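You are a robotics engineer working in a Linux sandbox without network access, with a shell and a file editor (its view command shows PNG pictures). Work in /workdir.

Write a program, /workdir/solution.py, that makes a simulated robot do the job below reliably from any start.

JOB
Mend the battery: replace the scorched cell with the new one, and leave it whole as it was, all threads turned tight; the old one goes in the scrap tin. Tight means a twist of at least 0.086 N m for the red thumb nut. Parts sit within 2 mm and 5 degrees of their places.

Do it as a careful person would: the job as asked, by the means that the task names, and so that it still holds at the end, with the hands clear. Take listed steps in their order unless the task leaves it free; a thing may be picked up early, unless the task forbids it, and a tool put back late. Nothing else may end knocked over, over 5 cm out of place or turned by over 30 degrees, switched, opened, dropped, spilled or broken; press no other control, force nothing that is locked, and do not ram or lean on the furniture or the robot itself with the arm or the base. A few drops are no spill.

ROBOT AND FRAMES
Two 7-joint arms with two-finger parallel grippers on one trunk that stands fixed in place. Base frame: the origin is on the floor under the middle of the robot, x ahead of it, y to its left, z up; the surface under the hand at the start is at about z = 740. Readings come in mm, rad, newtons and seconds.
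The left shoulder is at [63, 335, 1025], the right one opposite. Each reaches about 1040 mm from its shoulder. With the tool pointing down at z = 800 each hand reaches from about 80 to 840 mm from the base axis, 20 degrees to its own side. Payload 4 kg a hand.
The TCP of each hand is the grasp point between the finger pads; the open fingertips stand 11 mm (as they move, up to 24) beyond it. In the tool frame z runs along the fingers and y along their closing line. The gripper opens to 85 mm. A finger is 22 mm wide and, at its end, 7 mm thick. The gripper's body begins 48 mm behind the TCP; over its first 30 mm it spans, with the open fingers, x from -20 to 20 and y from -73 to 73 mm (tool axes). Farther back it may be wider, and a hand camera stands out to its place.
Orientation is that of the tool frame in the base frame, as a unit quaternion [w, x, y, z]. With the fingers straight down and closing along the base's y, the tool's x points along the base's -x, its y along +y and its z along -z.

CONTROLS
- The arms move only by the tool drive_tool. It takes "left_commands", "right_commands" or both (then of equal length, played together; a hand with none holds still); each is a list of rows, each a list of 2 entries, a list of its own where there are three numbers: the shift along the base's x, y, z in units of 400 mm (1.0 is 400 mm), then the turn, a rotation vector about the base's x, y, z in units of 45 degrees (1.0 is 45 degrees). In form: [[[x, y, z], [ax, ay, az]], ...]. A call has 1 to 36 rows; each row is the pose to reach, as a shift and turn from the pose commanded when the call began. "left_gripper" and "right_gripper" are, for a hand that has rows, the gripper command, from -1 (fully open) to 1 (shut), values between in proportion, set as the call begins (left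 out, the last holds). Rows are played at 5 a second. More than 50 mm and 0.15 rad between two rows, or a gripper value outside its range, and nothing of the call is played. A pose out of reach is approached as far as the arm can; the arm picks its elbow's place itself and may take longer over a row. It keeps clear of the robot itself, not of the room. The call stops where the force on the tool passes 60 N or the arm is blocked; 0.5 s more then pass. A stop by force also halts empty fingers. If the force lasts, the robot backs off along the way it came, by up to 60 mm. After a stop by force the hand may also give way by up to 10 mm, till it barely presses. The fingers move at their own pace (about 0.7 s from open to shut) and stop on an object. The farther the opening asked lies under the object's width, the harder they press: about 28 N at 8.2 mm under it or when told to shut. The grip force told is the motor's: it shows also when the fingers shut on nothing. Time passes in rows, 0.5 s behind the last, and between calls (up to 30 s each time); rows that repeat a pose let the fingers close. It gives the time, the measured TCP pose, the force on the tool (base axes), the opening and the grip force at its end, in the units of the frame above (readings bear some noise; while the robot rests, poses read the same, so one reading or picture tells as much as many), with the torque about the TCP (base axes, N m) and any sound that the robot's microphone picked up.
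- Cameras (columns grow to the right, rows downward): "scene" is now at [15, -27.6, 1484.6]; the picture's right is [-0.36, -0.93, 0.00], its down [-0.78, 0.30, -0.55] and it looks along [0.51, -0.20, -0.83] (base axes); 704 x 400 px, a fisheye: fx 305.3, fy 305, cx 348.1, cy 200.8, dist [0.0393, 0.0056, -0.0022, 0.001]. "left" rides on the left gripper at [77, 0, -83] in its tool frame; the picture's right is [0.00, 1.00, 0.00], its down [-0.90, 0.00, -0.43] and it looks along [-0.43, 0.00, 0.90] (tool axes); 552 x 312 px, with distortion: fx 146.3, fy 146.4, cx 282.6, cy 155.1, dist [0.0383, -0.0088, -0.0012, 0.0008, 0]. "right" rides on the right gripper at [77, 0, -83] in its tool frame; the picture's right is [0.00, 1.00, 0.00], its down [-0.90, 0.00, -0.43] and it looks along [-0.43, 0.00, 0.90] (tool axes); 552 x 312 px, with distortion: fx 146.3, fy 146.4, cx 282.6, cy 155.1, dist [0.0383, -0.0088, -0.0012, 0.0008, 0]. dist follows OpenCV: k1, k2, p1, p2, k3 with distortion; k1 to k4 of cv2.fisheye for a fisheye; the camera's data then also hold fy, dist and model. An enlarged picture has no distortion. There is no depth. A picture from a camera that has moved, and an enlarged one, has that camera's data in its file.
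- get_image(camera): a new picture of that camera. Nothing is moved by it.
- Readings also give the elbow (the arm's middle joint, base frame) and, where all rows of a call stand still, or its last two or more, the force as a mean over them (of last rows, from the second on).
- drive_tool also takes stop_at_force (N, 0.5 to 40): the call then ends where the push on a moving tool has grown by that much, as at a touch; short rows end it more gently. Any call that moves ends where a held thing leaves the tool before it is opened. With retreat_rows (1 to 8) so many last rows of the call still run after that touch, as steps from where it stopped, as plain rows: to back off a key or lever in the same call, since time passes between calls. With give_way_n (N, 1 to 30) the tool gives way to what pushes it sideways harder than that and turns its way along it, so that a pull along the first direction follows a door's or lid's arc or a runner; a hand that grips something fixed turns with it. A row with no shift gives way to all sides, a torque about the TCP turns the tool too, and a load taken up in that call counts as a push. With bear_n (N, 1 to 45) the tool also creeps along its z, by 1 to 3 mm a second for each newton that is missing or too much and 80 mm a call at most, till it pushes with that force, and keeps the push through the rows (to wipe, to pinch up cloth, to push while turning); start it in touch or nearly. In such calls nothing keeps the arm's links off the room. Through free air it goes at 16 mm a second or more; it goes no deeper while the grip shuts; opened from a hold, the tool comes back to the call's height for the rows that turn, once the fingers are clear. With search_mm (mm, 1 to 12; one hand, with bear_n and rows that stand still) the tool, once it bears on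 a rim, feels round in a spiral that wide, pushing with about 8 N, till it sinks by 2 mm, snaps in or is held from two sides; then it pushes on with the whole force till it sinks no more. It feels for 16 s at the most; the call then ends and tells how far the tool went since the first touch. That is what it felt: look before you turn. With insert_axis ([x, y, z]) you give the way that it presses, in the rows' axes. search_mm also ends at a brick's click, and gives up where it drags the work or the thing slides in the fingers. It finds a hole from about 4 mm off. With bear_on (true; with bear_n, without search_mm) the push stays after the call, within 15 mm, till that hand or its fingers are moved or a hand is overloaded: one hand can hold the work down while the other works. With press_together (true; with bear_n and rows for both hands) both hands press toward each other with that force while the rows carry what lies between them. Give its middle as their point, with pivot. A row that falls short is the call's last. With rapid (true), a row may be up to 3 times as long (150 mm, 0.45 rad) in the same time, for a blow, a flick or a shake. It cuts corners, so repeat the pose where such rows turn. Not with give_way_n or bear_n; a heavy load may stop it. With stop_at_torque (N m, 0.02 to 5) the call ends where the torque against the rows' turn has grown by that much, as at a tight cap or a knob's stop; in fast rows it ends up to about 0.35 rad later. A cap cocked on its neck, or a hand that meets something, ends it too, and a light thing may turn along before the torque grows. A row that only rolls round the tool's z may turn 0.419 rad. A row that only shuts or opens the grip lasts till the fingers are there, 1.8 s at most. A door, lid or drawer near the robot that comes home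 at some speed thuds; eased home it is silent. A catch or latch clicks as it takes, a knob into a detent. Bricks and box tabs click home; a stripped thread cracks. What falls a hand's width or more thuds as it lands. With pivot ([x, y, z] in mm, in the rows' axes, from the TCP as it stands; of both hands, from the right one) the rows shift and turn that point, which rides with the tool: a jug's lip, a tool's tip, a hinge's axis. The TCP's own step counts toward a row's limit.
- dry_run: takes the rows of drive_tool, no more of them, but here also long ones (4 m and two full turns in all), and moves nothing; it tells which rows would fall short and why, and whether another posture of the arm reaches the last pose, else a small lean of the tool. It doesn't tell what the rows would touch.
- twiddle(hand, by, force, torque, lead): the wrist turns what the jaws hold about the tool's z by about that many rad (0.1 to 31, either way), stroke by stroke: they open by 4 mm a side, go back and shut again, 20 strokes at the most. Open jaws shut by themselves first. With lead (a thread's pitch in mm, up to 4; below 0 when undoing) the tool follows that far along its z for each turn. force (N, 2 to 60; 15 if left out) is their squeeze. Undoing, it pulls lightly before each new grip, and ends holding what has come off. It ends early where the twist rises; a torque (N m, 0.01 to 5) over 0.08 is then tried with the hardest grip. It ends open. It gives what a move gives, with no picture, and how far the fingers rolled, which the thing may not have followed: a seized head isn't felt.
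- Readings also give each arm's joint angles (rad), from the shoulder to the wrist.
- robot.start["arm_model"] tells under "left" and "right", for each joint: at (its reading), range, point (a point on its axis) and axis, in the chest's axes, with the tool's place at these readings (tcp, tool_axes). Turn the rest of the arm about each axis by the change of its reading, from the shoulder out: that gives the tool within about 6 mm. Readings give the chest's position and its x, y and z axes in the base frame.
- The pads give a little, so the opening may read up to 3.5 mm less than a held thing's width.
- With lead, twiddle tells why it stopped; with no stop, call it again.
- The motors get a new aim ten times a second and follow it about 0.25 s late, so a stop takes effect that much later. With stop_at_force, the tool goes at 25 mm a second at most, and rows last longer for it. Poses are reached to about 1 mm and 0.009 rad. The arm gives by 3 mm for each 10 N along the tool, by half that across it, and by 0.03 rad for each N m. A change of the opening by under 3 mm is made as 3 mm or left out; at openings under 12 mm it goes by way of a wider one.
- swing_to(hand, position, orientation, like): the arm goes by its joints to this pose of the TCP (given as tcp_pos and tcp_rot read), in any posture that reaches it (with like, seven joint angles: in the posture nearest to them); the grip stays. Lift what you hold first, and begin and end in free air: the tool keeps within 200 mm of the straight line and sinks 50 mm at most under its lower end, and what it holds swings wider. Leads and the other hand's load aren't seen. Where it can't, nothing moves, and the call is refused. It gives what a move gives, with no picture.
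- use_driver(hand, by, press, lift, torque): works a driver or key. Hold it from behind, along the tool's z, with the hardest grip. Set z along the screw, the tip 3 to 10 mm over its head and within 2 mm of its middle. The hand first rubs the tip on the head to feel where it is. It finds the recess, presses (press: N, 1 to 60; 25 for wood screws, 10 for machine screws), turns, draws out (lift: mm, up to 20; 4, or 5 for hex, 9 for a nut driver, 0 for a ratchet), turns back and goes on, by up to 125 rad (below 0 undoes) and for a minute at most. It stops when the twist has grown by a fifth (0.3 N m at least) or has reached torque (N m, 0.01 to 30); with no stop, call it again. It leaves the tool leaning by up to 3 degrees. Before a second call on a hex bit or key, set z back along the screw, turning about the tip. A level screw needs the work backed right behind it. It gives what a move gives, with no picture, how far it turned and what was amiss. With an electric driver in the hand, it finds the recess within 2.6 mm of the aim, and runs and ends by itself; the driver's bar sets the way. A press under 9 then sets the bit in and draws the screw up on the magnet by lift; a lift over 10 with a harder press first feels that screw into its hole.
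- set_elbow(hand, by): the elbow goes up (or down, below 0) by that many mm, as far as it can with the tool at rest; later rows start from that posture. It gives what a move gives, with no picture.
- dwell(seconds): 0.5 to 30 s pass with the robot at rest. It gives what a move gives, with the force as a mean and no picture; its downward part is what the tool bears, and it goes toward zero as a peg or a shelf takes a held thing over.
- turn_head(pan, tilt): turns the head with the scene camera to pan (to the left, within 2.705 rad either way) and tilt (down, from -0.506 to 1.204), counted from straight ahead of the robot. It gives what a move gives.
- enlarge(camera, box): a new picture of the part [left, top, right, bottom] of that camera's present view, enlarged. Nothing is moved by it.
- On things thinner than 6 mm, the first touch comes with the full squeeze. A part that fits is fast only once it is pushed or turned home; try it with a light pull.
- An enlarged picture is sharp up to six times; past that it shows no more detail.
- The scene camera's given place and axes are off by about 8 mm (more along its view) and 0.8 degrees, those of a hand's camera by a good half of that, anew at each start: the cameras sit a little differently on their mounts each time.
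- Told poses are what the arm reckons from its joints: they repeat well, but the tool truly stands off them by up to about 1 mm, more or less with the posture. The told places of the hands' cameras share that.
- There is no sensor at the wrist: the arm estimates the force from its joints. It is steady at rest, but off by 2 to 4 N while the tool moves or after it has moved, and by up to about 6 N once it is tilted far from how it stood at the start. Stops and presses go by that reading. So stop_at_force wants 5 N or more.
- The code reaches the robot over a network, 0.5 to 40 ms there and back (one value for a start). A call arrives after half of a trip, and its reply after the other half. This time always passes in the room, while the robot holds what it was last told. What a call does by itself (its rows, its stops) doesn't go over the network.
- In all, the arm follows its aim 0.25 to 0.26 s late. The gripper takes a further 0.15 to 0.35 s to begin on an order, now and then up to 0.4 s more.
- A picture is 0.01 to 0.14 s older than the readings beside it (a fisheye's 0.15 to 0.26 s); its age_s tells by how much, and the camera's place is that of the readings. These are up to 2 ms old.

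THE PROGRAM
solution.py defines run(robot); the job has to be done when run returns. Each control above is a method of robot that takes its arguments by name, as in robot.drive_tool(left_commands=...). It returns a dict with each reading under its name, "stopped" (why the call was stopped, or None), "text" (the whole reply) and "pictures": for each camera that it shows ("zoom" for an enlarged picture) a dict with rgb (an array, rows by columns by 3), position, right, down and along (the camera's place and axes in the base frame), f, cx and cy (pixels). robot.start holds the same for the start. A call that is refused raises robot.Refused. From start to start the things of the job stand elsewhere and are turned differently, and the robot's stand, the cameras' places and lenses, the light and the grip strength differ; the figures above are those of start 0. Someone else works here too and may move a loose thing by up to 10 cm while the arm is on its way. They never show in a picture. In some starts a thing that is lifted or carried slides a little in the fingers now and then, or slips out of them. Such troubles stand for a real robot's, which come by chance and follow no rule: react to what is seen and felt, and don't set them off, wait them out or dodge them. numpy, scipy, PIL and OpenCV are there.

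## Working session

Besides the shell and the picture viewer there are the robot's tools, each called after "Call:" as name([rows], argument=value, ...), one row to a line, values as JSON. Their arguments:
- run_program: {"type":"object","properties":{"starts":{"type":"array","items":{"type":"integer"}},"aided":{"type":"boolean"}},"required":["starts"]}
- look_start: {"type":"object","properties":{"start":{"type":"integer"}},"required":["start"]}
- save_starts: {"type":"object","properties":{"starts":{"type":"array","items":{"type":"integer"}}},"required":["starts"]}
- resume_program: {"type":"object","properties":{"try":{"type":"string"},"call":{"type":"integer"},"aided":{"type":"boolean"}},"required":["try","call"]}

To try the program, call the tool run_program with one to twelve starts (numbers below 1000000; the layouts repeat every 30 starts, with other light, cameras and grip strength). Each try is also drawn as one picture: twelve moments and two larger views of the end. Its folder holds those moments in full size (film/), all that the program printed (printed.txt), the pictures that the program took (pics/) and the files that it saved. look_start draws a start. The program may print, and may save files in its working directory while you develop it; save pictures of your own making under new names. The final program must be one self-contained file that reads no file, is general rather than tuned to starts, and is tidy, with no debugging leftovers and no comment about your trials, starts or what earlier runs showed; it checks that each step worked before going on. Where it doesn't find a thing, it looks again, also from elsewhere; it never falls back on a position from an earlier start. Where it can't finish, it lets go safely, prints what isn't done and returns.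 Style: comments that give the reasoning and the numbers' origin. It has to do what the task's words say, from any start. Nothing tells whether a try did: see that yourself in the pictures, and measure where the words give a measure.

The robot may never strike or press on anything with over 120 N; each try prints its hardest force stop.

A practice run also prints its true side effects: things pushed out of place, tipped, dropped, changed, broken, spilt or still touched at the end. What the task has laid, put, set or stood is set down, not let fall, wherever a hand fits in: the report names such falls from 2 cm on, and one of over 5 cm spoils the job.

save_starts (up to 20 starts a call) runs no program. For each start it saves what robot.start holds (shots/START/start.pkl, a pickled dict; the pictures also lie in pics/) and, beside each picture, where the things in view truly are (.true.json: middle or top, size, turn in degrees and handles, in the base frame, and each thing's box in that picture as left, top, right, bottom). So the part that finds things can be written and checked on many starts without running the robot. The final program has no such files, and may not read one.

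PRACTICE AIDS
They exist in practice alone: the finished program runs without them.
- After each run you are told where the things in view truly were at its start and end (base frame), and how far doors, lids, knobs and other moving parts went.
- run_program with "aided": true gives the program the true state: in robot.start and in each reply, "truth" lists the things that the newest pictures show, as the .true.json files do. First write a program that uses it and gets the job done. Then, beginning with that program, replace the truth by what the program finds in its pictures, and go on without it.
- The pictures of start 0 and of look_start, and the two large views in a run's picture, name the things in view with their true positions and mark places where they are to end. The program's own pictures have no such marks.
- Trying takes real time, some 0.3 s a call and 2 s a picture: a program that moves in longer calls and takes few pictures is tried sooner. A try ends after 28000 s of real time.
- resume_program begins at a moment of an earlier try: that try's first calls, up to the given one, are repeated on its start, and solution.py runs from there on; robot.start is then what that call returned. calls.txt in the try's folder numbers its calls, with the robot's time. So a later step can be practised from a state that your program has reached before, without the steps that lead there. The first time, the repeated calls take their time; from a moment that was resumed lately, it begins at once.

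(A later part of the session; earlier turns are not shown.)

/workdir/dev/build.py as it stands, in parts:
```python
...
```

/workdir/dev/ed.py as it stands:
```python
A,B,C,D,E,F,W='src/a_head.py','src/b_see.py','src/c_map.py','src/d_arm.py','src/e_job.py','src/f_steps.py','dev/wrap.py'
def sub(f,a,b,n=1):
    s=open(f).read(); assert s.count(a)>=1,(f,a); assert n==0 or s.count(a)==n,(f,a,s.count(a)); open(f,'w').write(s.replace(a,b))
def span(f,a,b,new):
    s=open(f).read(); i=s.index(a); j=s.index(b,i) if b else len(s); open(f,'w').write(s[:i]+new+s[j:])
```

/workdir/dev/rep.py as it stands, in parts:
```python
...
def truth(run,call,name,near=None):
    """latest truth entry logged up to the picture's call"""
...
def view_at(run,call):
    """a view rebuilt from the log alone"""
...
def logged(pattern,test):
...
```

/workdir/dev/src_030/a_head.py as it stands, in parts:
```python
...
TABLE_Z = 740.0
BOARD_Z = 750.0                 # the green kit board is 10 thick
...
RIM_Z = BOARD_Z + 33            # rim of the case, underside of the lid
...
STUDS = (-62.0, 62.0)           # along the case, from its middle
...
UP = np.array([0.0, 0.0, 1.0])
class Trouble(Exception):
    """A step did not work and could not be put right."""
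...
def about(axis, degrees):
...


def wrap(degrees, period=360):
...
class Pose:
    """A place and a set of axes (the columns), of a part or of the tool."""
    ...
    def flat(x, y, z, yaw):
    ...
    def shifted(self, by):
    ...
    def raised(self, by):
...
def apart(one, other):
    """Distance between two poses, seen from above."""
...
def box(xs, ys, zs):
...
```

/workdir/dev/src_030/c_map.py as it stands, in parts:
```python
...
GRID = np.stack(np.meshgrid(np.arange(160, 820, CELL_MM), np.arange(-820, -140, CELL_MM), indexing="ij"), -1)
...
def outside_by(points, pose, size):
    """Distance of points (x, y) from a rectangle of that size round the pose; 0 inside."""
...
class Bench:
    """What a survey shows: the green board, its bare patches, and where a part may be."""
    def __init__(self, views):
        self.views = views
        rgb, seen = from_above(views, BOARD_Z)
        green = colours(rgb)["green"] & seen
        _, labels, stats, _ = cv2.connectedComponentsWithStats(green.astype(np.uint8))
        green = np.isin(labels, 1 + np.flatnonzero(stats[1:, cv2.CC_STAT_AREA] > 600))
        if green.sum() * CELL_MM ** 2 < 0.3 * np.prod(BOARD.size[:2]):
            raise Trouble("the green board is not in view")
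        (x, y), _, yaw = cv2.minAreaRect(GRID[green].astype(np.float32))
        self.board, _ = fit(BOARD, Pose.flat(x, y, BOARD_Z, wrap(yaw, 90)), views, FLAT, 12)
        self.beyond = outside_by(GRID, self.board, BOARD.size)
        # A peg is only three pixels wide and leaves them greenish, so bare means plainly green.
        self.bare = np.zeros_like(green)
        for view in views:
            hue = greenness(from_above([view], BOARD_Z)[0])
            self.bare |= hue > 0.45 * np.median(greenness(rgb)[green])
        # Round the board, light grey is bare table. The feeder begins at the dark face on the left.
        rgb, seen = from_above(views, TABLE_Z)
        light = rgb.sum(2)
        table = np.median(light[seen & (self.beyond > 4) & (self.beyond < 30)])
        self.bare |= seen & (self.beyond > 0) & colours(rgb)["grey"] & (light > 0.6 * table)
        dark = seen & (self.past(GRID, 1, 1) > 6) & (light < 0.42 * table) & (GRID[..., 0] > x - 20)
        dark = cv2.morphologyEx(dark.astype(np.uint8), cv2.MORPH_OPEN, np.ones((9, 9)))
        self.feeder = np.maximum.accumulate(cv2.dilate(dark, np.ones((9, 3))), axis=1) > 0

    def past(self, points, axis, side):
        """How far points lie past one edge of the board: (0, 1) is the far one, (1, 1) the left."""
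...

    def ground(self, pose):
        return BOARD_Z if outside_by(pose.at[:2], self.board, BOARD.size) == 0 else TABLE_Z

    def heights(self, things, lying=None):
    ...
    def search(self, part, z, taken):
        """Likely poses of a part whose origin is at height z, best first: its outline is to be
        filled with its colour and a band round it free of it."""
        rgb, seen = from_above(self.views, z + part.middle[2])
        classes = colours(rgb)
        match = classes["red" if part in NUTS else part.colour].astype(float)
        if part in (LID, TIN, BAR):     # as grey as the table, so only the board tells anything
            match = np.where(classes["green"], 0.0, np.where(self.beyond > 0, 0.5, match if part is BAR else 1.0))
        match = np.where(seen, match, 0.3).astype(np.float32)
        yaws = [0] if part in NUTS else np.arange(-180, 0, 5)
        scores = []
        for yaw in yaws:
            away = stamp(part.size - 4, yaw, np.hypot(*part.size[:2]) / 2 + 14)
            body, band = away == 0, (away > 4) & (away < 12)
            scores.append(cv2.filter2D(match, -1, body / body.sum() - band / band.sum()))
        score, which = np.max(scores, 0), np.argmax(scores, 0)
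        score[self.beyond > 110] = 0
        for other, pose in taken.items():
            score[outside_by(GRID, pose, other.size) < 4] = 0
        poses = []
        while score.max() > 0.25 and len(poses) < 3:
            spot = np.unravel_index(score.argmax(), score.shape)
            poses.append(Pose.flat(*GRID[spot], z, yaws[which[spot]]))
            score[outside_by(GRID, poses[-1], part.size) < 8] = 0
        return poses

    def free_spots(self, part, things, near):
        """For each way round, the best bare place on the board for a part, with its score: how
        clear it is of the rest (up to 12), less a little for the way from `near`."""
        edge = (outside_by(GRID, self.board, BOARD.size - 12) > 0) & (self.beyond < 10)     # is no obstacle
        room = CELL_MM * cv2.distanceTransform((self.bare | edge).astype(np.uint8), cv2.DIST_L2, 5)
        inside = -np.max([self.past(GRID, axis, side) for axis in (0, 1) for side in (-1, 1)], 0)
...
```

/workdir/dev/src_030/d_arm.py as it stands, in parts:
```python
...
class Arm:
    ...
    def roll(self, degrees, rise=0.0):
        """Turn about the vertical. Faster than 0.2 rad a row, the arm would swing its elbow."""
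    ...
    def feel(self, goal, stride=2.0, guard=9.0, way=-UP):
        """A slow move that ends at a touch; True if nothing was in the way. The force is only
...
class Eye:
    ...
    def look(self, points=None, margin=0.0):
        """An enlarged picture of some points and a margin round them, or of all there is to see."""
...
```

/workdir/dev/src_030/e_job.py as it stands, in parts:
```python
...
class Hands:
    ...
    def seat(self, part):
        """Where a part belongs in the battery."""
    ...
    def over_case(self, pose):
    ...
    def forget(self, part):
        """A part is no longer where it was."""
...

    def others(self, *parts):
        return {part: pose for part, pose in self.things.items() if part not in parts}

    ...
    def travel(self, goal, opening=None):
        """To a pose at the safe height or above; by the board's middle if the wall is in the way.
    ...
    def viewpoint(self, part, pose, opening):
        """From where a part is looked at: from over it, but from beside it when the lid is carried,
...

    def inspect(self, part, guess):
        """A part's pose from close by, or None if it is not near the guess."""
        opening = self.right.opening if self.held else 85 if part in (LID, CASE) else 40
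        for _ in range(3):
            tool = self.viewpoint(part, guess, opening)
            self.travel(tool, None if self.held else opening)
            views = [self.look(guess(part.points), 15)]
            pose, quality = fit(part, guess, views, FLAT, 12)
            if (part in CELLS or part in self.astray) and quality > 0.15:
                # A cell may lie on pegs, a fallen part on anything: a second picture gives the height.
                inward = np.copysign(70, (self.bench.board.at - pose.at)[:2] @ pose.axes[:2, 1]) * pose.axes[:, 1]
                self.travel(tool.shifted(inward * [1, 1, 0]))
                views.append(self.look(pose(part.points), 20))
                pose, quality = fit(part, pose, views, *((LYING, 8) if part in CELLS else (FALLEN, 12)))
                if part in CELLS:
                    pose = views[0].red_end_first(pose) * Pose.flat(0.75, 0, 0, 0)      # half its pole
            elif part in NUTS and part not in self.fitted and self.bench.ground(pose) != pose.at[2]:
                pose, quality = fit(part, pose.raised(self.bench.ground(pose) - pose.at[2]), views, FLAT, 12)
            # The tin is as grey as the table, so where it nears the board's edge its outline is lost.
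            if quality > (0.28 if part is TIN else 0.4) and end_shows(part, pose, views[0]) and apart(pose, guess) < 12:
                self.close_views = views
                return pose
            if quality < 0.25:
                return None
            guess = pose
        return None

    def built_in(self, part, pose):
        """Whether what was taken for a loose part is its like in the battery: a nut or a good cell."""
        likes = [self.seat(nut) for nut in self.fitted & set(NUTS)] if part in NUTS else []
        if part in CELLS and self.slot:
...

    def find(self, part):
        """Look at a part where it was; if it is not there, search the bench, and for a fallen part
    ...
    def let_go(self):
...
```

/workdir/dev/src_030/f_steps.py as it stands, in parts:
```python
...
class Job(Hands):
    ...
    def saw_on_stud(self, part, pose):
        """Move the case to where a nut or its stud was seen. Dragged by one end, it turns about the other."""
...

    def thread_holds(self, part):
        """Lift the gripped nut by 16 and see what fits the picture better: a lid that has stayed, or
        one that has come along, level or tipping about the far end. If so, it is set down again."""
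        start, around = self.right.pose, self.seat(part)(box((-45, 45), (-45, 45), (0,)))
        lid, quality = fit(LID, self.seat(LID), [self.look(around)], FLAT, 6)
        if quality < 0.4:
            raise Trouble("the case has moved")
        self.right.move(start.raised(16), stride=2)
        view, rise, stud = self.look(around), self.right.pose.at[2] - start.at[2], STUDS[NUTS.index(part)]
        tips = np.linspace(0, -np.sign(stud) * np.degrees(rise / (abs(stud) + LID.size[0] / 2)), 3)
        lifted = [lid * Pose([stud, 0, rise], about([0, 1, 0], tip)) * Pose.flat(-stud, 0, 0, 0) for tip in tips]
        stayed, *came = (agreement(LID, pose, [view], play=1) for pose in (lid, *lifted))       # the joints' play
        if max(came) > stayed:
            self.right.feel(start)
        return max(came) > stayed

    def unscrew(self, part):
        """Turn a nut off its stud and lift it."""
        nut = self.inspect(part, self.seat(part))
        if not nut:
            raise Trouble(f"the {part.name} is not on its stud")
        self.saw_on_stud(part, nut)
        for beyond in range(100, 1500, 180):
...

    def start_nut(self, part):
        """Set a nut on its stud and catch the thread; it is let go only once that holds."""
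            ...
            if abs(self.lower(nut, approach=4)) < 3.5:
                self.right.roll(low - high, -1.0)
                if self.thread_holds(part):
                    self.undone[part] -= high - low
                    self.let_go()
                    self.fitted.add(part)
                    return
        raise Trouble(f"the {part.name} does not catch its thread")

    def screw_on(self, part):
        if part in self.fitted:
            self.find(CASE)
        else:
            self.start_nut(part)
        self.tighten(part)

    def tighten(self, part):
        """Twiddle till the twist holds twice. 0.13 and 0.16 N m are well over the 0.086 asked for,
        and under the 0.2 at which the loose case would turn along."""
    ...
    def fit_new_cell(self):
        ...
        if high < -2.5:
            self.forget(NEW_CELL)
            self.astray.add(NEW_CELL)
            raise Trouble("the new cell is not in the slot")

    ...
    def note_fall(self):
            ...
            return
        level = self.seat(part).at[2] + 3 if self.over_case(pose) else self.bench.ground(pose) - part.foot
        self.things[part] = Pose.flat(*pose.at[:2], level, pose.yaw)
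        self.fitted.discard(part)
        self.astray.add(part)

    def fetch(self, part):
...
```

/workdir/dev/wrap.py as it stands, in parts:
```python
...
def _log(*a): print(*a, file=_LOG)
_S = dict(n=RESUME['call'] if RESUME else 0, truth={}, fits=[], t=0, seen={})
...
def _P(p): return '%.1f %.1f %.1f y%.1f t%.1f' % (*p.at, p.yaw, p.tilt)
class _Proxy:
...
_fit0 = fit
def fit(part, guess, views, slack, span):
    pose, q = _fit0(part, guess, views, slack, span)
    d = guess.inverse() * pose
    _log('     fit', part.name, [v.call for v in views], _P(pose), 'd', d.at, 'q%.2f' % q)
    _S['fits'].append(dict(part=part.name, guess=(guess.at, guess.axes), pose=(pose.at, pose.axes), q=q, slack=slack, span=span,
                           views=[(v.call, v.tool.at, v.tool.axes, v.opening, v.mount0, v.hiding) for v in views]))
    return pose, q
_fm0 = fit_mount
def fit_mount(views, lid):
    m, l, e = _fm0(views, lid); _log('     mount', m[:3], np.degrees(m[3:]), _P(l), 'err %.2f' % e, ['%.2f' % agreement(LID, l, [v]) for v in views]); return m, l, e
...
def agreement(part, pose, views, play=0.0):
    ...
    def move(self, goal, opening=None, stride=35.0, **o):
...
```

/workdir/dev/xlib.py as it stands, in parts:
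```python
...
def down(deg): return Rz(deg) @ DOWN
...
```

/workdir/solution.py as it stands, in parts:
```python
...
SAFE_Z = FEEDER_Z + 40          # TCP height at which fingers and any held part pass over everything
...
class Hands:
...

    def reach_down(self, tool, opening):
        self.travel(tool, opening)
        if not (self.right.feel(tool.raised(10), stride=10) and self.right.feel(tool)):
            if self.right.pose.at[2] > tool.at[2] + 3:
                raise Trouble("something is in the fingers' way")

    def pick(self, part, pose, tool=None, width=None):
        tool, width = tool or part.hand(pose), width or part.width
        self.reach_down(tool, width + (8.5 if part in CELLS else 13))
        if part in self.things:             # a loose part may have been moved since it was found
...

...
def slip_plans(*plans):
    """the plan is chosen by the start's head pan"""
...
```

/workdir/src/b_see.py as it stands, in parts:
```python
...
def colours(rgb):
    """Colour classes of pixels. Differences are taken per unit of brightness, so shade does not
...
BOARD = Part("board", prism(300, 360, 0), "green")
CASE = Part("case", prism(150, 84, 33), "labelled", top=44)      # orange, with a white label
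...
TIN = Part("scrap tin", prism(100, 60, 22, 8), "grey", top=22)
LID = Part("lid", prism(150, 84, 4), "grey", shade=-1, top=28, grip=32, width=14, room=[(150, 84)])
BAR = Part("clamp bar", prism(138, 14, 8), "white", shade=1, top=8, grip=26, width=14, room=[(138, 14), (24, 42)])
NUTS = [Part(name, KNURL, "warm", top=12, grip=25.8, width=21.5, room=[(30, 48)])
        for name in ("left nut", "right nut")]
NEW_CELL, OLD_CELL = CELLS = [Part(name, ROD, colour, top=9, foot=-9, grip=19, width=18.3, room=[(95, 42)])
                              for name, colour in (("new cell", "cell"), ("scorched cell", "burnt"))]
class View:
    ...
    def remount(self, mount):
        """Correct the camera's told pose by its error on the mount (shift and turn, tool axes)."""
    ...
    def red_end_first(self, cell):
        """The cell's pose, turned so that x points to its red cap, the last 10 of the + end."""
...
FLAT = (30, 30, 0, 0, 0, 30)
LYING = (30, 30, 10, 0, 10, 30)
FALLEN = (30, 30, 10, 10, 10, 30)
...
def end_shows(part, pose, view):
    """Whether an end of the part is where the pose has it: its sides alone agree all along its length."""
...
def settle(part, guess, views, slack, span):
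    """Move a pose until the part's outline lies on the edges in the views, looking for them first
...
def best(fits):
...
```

```bash
cd /workdir; python3 dev/slides.py $(cd runs; ls -d 022* 026* 029* 030*) 2>&1 | grep -E "^0|in hand" | grep -v "nut in hand" | awk '/^0/{r=$0;next}{print r,$0}' | cut -c1-170 | head -50; grep -H "held thing left" runs/0[23]*/log.txt | cut -c1-110
```

```text
022_start0   call 450 t731 [8 put on the lid attempt 1] lid in hand [ 0.1 -0.4 17.9  0. ] -> [ 0.5 -0.1 23.8  0. ] z856
022_start0   call 501 t783 [8 put on the lid attempt 1] lid in hand [-0.2  0.2 24.3  0. ] -> [-0.3 -0.4 28.1  0. ] z836
022_start0   call 652 t960 [8 put on the lid attempt 4] lid in hand [ 0.9 -0.9 18.2  0. ] -> [ 0.8 -0.6 24.8  1. ] z856
022_start12   call 426 t703 [8 put on the lid attempt 0] lid in hand [-0.   0.2 19.3  0. ] -> [-0.1 -0.2 22.1  0. ] z856
022_start12   call 605 t914 [8 put on the lid attempt 2] lid in hand [-0.   0.4 17.8  0. ] -> [-0.5 -0.6 22.   0. ] z856
022_start12   call 627 t938 [8 put on the lid attempt 2] lid in hand [ 0.1 -0.  22.1  0. ] -> [ 0.3 -0.7 25.9  0. ] z856
022_start12   call 702 t1026 [8 put on the lid attempt 3] lid in hand [-0.1  0.5 18.3  0. ] -> [-0.1 -0.5 24.   0. ] z832
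022_start12   call 766 t1103 [8 put on the lid attempt 4] lid in hand [ 0.2 -0.1 18.4  0. ] -> [-0.3 -0.2 22.3  0. ] z856
022_start12   call 799 t1138 [8 put on the lid attempt 4] lid in hand [-0.3  0.2 21.7  0. ] -> [-0.1 -0.1 25.   0. ] z856
022_start12   call 810 t1149 [8 put on the lid attempt 4] lid in hand [-0.6  0.3 24.6  0. ] -> [-0.3 -0.6 30.7  0. ] z856
022_start14   call 233 t404 [3 take off the lid attempt] lid in hand [-0.1  0.5 17.8  0. ] -> [-0.5  0.1 17.9  3. ] z799
022_start14   call 374 t657 [5 put the scorched cell in] old in hand [ 6.7 -0.1 21.8 43. ] -> [ 7.4  0.4 22.8 46. ] z794
022_start32   call 288 t516 [5 put the scorched cell in] old in hand [-0.7  0.1 18.6  0. ] -> [-0.1 -0.7 19.1  3. ] z856
026_start12   call 346 t580 [7 fit the new cell attempt] cell in hand [-7.3 -0.5 18.7 27. ] -> [-6.5 -0.3 18.4 31. ] z855
026_start15   call 295 t499 [6 put the scorched cell in] old in hand [ 0.1  0.2 19.3  0. ] -> [-0.6 -0.4 19.2  3. ] z900
026_start16   call 388 t661 [9 put on the lid attempt 1] lid in hand [ 0.2 -0.2 17.8  0. ] -> [-1.   0.8 24.1  0. ] z855
026_start21   call 266 t435 [4 take off the lid attempt] lid in hand [ 1.  -0.  18.4  0. ] -> [ 0.8  0.1 21.2  0. ] z855
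026_start33   call 287 t487 [6 put the scorched cell in] old in hand [-0.3 -0.2 19.   0. ] -> [-0.4 -0.4 18.2  4. ] z855
026_start44   call 383 t665 [9 put on the lid attempt 0] lid in hand [ 1.6 -0.2 19.1  0. ] -> [ 0.7 -0.4 25.   0. ] z822
029_start2   call 298 t508 [6 put the scorched cell in] old in hand [-0.1 -0.3 18.8  1. ] -> [ 0.5 -0.2 18.7  4. ] z857
029_start6   call 276 t455 [4 take off the lid attempt] lid in hand [ 1.  -0.9 17.9  0. ] -> [ 0.5  0.1 31.   0. ] z839
029_start6   call 321 t516 [5 take off the clamp bar at] bar in hand [-0.7  0.3 22.1  0. ] -> [-1.1 -0.1 24.5  0. ] z856
029_start6   call 432 t706 [8 put on the clamp bar atte] bar in hand [-0.6 -0.8 21.8  7. ] -> [-0.3 -0.9 22.4  3. ] z776
029_start6   call 452 t734 [8 put on the clamp bar atte] bar in hand [ 0.4 -0.4 22.   0. ] -> [-0.3 -0.2 21.5  5. ] z806
029_start6   call 453 t736 [8 put on the clamp bar atte] bar in hand [-0.3 -0.2 21.5  5. ] -> [ 0.1  0.2 20.9  0. ] z800
029_start7   call 468 t762 [9 put on the lid attempt 0] lid in hand [-0.5 -0.7 18.2  0. ] -> [-0.7 -0.5 33.5  2. ] z856
030_start64   call 418 t679 [9 put on the lid attempt 0] lid in hand [-0.5  0.2 17.6  0. ] -> [-0.8 -0.  35.2  2. ] z856
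030_start64   call 452 t727 [9 put on the lid attempt 1] lid in hand [ 0.1  0.3 17.8  0. ] -> [ 0.3  0.1 20.   0. ] z856
030_start71   call 242 t408 [4 take off the lid attempt] lid in hand [ 0.1  0.5 18.   0. ] -> [-0.4  0.2 23.3  0. ] z856
030_start77   call 286 t495 [6 put the scorched cell in] old in hand [ 1.3 -0.3 18.2  0. ] -> [ 1.4 -0.  21.1  3. ] z855
030_start77   call 293 t512 [6 put the scorched cell in] old in hand [ 1.3  0.6 21.2  3. ] -> [ 1.5  0.2 20.7  6. ] z796
runs/022_start0/log.txt: 504 787s r drive 482.7 -439.6 855.7 y91.0 t0.6 w0.0 F [-0.4  0.1  1. ] j7 -63 ey -342
runs/026_start17/log.txt: 499 930s r drive 609.9 -369.8 892.0 y90.2 t0.3 w0.0 F [-1.7 -0.3  0.3] j7 -71 ey -28
runs/026_start20/log.txt: 335 574s r drive 509.8 -332.8 796.4 y-91.8 t0.2 w0.0 F [-0.7  0.3  1.3] j7 56 ey -46
runs/026_start53/log.txt: 242 409s r drive 426.0 -417.8 839.8 y46.8 t0.3 w0.0 F [-0.3  2.3  1.1] j7 -95 ey -29
runs/027_start24/log.txt: 314 501s r drive 459.8 -484.1 841.4 y-133.6 t0.3 w0.0 F [-0.1 -1.9  0.2] j7 52 ey -4
runs/027_start29/log.txt: 314 492s r drive 472.0 -419.0 900.4 y90.2 t0.1 w8.5 F [0.1 0.1 0.1] j7 -84 ey -401  
runs/029_start2/log.txt: 423 709s r drive 401.3 -446.4 855.6 y79.9 t6.1 w0.0 F [-0.9 -1.8  2.1] j7 -81 ey -331
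runs/029_start28/log.txt: 313 502s r drive 470.3 -565.1 815.6 y92.5 t38.7 w27.3 F [ 1.7 -0.7  2.7] j7 58 ey -4
runs/029_start6/log.txt: 278 457s r drive 434.0 -397.2 856.1 y86.9 t0.4 w0.0 F [-1.3 -0.7 -2. ] j7 -70 ey -323
runs/030_start64/log.txt: 419 679s r drive 322.7 -401.1 856.4 y85.1 t0.4 w0.0 F [ 0.9  0.  -0.2] j7 -75 ey -34
runs/030_start71/log.txt: 512 935s r drive 522.7 -456.9 887.9 y90.2 t0.7 w0.0 F [ 0.8  0.  -0.5] j7 -56 ey -31
runs/030_start71/log.txt: 580 1012s r drive 517.1 -373.0 900.1 y90.1 t0.2 w0.0 F [1.  1.1 0.4] j7 -65 ey -266 
runs/030_start71/log.txt: 653 1098s r drive 430.4 -451.3 846.6 y71.7 t1.6 w0.0 F [ 1.6  2.1 -1.1] j7 -85 ey -3
runs/030_start71/log.txt: 701 1147s r drive 492.1 -611.5 856.2 y0.3 t0.1 w0.0 F [1.6 0.  0.7] j7 -130 ey -417 
```

```bash
cd /workdir; cat > /tmp/e.py <<'EOF'
exec(open('dev/ed.py').read())
sub(B,'''def fit_mount(views, lid):''','''def fit_fallen(part, guess, views):
    """A fallen part may lie on the board, the tin, the case or its studs, and the lid may lean
    on them; the fit is begun at each such height along the first line of sight."""
    sight = guess.at - views[0].camera.at
    starts = [Pose(guess.at + sight / sight[2] * (BOARD_Z + height - part.foot - guess.at[2]),
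                   about(UP, guess.yaw) @ about([1, 0, 0], lean))
              for height in (0, 15, 30, 45) for lean in ((0, -25, 25) if part is LID else (0,))]
    return best(settle(part, start, views, LYING if part in CELLS else FALLEN, 14) for start in [guess] + starts)


def fit_mount(views, lid):''')
sub(C,'''        table = np.median(light[seen & (self.beyond > 4) & (self.beyond < 30)])
        self.bare |= seen & (self.beyond > 0) & colours(rgb)["grey"] & (light > 0.6 * table)
        dark = seen & (self.past(GRID, 1, 1) > 6) & (light < 0.42 * table) & (GRID[..., 0] > x - 20)
''','''        self.table = np.median(light[seen & (self.beyond > 4) & (self.beyond < 30)])
        self.bare |= seen & (self.beyond > 0) & colours(rgb)["grey"] & (light > 0.6 * self.table)
        dark = seen & (self.past(GRID, 1, 1) > 6) & (light < 0.42 * self.table) & (GRID[..., 0] > x - 20)
''')
sub(C,'''        if part in (LID, TIN, BAR):     # as grey as the table, so only the board tells anything
            match = np.where(classes["green"], 0.0, np.where(self.beyond > 0, 0.5, match if part is BAR else 1.0))
''','''        if part in (LID, TIN, BAR):     # all grey like the table; there the lid is darker, the others do not show
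            on_table = 0.2 + 0.7 * (rgb.sum(2) < 0.6 * self.table) if part is LID else 0.5
            match = np.where(self.beyond > 0, on_table, 1.0 if part is TIN else match) * ~classes["green"]
''')
sub(C,'''        while score.max() > 0.25 and len(poses) < 3:
''','''        while score.max() > 0.25 and len(poses) < 9:
''')
sub(C,'''part.size) < 8] = 0
        return poses
''','''part.size) < 8] = 0
        # The leaflet behind the board has drawings of all the parts, so what shows there comes last.
        front = [pose for pose in poses if self.past(pose.at, 0, 1) < 30]
        return front[:3] + [pose for pose in poses if pose not in front][:2]
''')
EOF
python3 /tmp/e.py
cat > /tmp/a.py <<'EOF'
exec(open('/workdir/dev/rep.py').read())
from multiprocessing import Pool
def one(run):
    out=[]
    Ls=list(logged(run,lambda d:d['part'].name=='board'))
    if not Ls or Ls[0]['calls'][0]>8: return ''
    b=Bench([view_at(run,c) for c in Ls[0]['calls']])
    for v in b.views: v.remount(np.zeros(6))
    b=Bench(b.views)
    T=truth(run,25,'lid'); ps=b.search(LID,RIM_Z,{})
    s='%s lid %s'%(run,[(round(np.linalg.norm(p.at[:2]-T[:2])),round(wrap(p.yaw-T[3],180))) for p in ps[:1]])
    b=Bench([view_at(run,c) for c in Ls[1]['calls']]); case=Pose.flat(*T[:2],750,T[3])
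    for part,nm in((TIN,'tin'),(NEW_CELL,'cell')):
        t=truth(run,31,nm); ps=b.search(part,750-part.foot,{CASE:case})
        s+=' %s %s'%(nm,[round(np.linalg.norm(p.at[:2]-t[:2])) for p in ps] if t is not None else '?')
    return s
runs=[f.split('/')[-2] for f in sorted(glob.glob('/workdir/runs/0[23]*/state2.pkl')) if f.split('/')[-2][:3] in('026','029','030')]
with Pool(2) as P:
    for r in P.map(one,runs): print(r)
b=Bench([view_at('029_start25',c) for c in (430,432)]); print([p.at for p in b.search(LID,750,{})])
b=Bench([view_at('030_start85',c) for c in (479,481)]); print([p.at for p in b.search(NUTS[1],750,{})])
EOF
time python3 /tmp/a.py
```

```text
026_start0 lid [(9, 0)] tin [0, 203] cell [7, 149, 18]
026_start12 lid [(10, 0)] tin [5, 162] cell [5, 132, 148]
026_start15 lid [(5, 0)] tin [2, 142] cell [7, 271, 180]
026_start16 lid [(10, 1)] tin [2, 158, 39] cell [7, 228, 174, 288]
026_start17 lid [(4, 1)] tin [2, 203] cell [3, 142, 130, 210, 233]
026_start19 lid [(2, 3)] tin [3, 102, 130] cell [2, 189, 72]
026_start20 lid [(5, 0)] tin [2, 223] cell [2, 274, 116, 275, 315]
026_start21 lid [(11, 2)] tin [8, 201] cell [1, 213, 213]
026_start33 lid [(3, 1)] tin [3, 269] cell [5, 101, 116, 340, 430]
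026_start43 lid [(17, -2)] tin [3, 117] cell [1, 169, 218]
026_start44 lid [(1, 2)] tin [3] cell [5, 140, 264, 330]
026_start53 lid [(4, 1)] tin [1, 89, 58] cell [1, 86, 102]
029_start11 lid [(6, -1)] tin [1, 198, 60] cell [2, 213, 211, 320, 278]
029_start18 lid [(4, -1)] tin [2] cell [2, 219, 257, 120, 93]
029_start2 lid [(4, -3)] tin [4, 278, 291] cell [9, 156, 186]
029_start25 lid [(10, -1)] tin [1, 37, 210] cell [3, 233, 210, 324, 209]
029_start28 lid [(8, 3)] tin [1, 195] cell [5, 87, 223, 417, 429]
029_start4 lid [(11, -1)] tin [3, 193] cell [1, 214, 215]
029_start5 lid [(14, -2)] tin [4, 297, 252] cell [6, 220, 194]
029_start6 lid [(2, 2)] tin [1, 209] cell [3, 233, 92]
029_start7 lid [(8, 1)] tin [4, 136] cell [3, 152, 131]
029_start8 lid [(5, 1)] tin [2] cell [2, 239, 318, 41]
030_start62 lid [(4, 2)] tin [2, 278, 291] cell [6, 185, 159]
030_start64 lid [(8, -1)] tin [1, 194] cell [1, 217, 214]
030_start65 lid [(7, -2)] tin [2, 95, 293] cell [3, 196, 242]
030_start71 lid [(5, -1)] tin [1, 198, 60] cell [4, 213, 70, 321, 278]
030_start77 lid [(3, 1)] tin [0, 197] cell [3, 144, 129, 208, 232]
030_start78 lid [(0, -1)] tin [1] cell [1, 217, 257, 120, 95]
030_start82 lid [(9, 1)] tin [2] cell [296, 237, 277, 9, 23]
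030_start83 lid [(3, 1)] tin [3, 89, 251] cell [3, 229, 227]
030_start85 lid [(4, -1)] tin [1, 196] cell [5, 236, 214, 214, 325]
030_start86 lid [(13, 1)] tin [3, 160, 271] cell [5, 151, 103]
030_start87 lid [(5, 0)] tin [1] cell [6, 286, 242]
030_start88 lid [(1, -2)] tin [3, 195] cell [3, 96, 79, 416, 429]
[array([ 274., -398.,  750.]), array([ 536., -490.,  750.]), array([ 518., -152.,  750.]), array([ 672., -566.,  750.]), array([ 684., -418.,  750.])]
[array([ 360., -386.,  750.]), array([ 550., -382.,  750.]), array([ 524., -534.,  750.]), array([ 668., -502.,  750.]), array([ 666., -632.,  750.])]
real	0m47.245s
user	1m18.740s
sys	0m2.280s
```

```bash
cd /workdir; cat > /tmp/e.py <<'EOF'
exec(open('dev/ed.py').read())
sub(C,'''        score[self.beyond > 110] = 0
''','''        score[(score < 0.25) | (self.beyond > 110)] = 0
        score[self.past(GRID, 0, 1) > 30] *= 0.6        # the leaflet there has drawings of all the parts
''')
sub(C,'while score.max() > 0.25 and len(poses) < 9:','while score.max() > 0 and len(poses) < 4:')
span(C,'        # The leaflet behind the board has drawings','    def free_spots','''        return poses

''')
span(E,'    def inspect(','    def built_in','''    def inspect(self, part, guess):
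        """A part's pose from close by, or None if it is not near the guess."""
        opening = self.right.opening if self.held else 85 if part in (LID, CASE) else 40
        fallen = part in self.astray
        # The tin is as grey as the table, so where it nears the board's edge its outline is lost.
        # A leaning lid fits wrong tilts half well.
        enough = 0.28 if part is TIN else 0.6 if fallen and part is LID else 0.4
        for _ in range(3):
            tool = self.viewpoint(part, guess, opening)
            self.travel(tool, None if self.held else opening)
            views = [self.look(guess(part.points), 35 if fallen else 15)]
            pose, quality = fit(part, guess, views, FLAT, 12)
            if fallen or quality > 0.15 and (part in CELLS or not self.bench.on_board(pose)):
                # A cell may lie on pegs, and what shows off the board may be on the table or be
                # a drawing on the leaflet: a second picture gives the height.
                inward = np.copysign(70, (self.bench.board.at - pose.at)[:2] @ pose.axes[:2, 1]) * pose.axes[:, 1]
                self.travel(tool.shifted(inward * [1, 1, 0]))
                views.append(self.look(pose(part.points), 35 if fallen else 20))
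                pose, quality = fit_fallen(part, pose, views) if fallen else fit(part, pose, views, LYING, 8)
            if quality < 0.25 or not self.bench.on_board(pose) and pose.at[2] + part.foot > BOARD_Z + 8:
                return None
            if part in CELLS:
                pose = views[0].red_end_first(pose) * Pose.flat(0.75, 0, 0, 0)      # half its pole
            if quality > enough and end_shows(part, pose, views[0]) and apart(pose, guess) < 12:
                self.close_views = views
                return pose
            guess = pose
        return None

''')
sub(C,'''    def ground(self, pose):
        return BOARD_Z if outside_by(pose.at[:2], self.board, BOARD.size) == 0 else TABLE_Z
''','''    def on_board(self, pose):
        return outside_by(pose.at[:2], self.board, BOARD.size) == 0
''')
sub(F,'''        level = self.seat(part).at[2] + 3 if self.over_case(pose) else self.bench.ground(pose) - part.foot
''','''        level = self.seat(part).at[2] + 3 if self.over_case(pose) else BOARD_Z - part.foot
''')
span(F,'    def thread_holds','    def unscrew','''    def thread_holds(self, part):
        """Lift the gripped nut and see what fits the picture better: a lid that has stayed, or one
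        that has come along, level or tipping about the far end. If so, it is set down again."""
        self.saw_on_stud(part, self.right.pose * self.grasp)
        start, around = self.right.pose, self.seat(part)(box((-45, 45), (-45, 45), (0,)))
        lid, quality = fit(LID, self.seat(LID), [self.look(around)], FLAT, 6)
        if quality < 0.55:
            raise Trouble("the lid does not show beside the nut")
        for height in (16, 26):         # the second only if both fit
            self.right.move(start.raised(height), stride=2)
            view, rise, stud = self.look(around), self.right.pose.at[2] - start.at[2], STUDS[NUTS.index(part)]
            tips = np.linspace(0, -np.sign(stud) * np.degrees(rise / (abs(stud) + LID.size[0] / 2)), 3)
            lifted = [lid * Pose([stud, 0, rise], about([0, 1, 0], tip)) * Pose.flat(-stud, 0, 0, 0) for tip in tips]
            stayed, *came = (agreement(LID, pose, [view], play=1) for pose in (lid, *lifted))   # the joints' play
            if min(stayed, max(came)) < 0.55:
                break
        if stayed > max(0.5, *came):
            return False
        self.right.feel(start)
        return True

''')
sub(F,'''                self.right.roll(low - high, -1.0)
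                if self.thread_holds(part):
                    self.undone[part] -= high - low
                    self.let_go()
                    self.fitted.add(part)
                    return
''','''                self.fitted.add(part)       # if anything goes wrong from here on, it must not be lifted
                self.right.roll(low - high, -1.0)
                self.undone[part] -= high - low
                if self.thread_holds(part):
                    return self.let_go()
                self.fitted.discard(part)
''')
sub(F,'''        if part in self.fitted:
            self.find(CASE)
        else:
            self.start_nut(part)
        self.tighten(part)
''','''        if part in self.fitted:
            self.find(CASE)
            if not self.inspect(part, self.seat(part)):
                self.lose(part)
        if part not in self.fitted:
            self.start_nut(part)
        self.tighten(part)
''')
sub(F,'''            self.forget(NEW_CELL)
            self.astray.add(NEW_CELL)
''','''            self.lose(NEW_CELL)
''')
sub(E,'''    def others(self''','''    def lose(self, part):
        self.forget(part)
        self.astray.add(part)

    def others(self''')
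sub(F,'''        self.things[part] = Pose.flat(*pose.at[:2], level, pose.yaw)
        self.fitted.discard(part)
        self.astray.add(part)
''','''        self.lose(part)
        self.things[part] = Pose.flat(*pose.at[:2], level, pose.yaw)
''')
sub(W,'_fm0 = fit_mount','''_ff0 = fit_fallen
def fit_fallen(part, guess, views):
    pose, q = _ff0(part, guess, views); _log('     fit', part.name, [v.call for v in views], _P(pose), 'fallen', 'q%.2f' % q); return pose, q
_fm0 = fit_mount''')
sub(W,'''def fit(part, guess, views, slack, span):
    pose, q = _fit0(part, guess, views, slack, span)
''','''def fit(part, guess, views, slack, span):
    _S['deep'] = _S.get('deep', 0) + 1
    try: pose, q = _fit0(part, guess, views, slack, span)
    finally: _S['deep'] -= 1
    if _S['deep']: return pose, q
''')
EOF
python3 /tmp/e.py; grep -n "ground" src/*.py; python3 /tmp/a.py | tail -9
```

```text
030_start78 lid [(0, -1)] tin [1] cell [1, 217, 257, 18]
030_start82 lid [(9, 1)] tin [2] cell [9, 296, 237, 277]
030_start83 lid [(3, 1)] tin [3, 89, 251] cell [3, 229, 227, 88]
030_start85 lid [(4, -1)] tin [1, 196] cell [5, 236, 214, 28]
030_start86 lid [(13, 1)] tin [3, 160, 271, 143] cell [5, 151, 103, 163]
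030_start87 lid [(5, 0)] tin [1] cell [6, 286, 242, 218]
030_start88 lid [(1, -2)] tin [3, 195] cell [3, 96, 79, 224]
[array([ 274., -398.,  750.]), array([ 536., -490.,  750.]), array([ 518., -152.,  750.]), array([ 396., -424.,  750.])]
[array([ 360., -386.,  750.]), array([ 550., -382.,  750.]), array([ 668., -502.,  750.]), array([ 666., -632.,  750.])]
```

```bash
cd /workdir; cat > /tmp/e.py <<'EOF'
exec(open('dev/ed.py').read())
span(E,'    def reach_down','    def pick(','''    def reach_down(self, tool, opening):
        """Come to a pose along the tool's axis, which for a leaning part is not straight down."""
        back = tool.axes[:, 2] / tool.axes[2, 2]
        self.travel(tool.shifted((SAFE_Z - tool.at[2]) * back), opening)
        if not (self.right.feel(tool.shifted(10 * back), stride=10) and self.right.feel(tool)):
            if self.right.pose.at[2] > tool.at[2] + 3:
                raise Trouble("something is in the fingers' way")

''')
EOF
python3 /tmp/e.py; python3 dev/build.py dev 10; cat >> solution.py <<'EOF'
slip_plans([('lid',1,'carry',.3),('scorched cell',1,'lift',70),('lid',3,'carry',.5)],
           [('lid',1,'lift',38),('new cell',1,'lift',70),('lid',3,'carry',.8)],
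           [('lid',1,'carry',.6),('clamp bar',1,'lift',50),('scorched cell',1,'lift',55),('lid',3,'carry',.25)])
EOF
```

```text
(no output)
```

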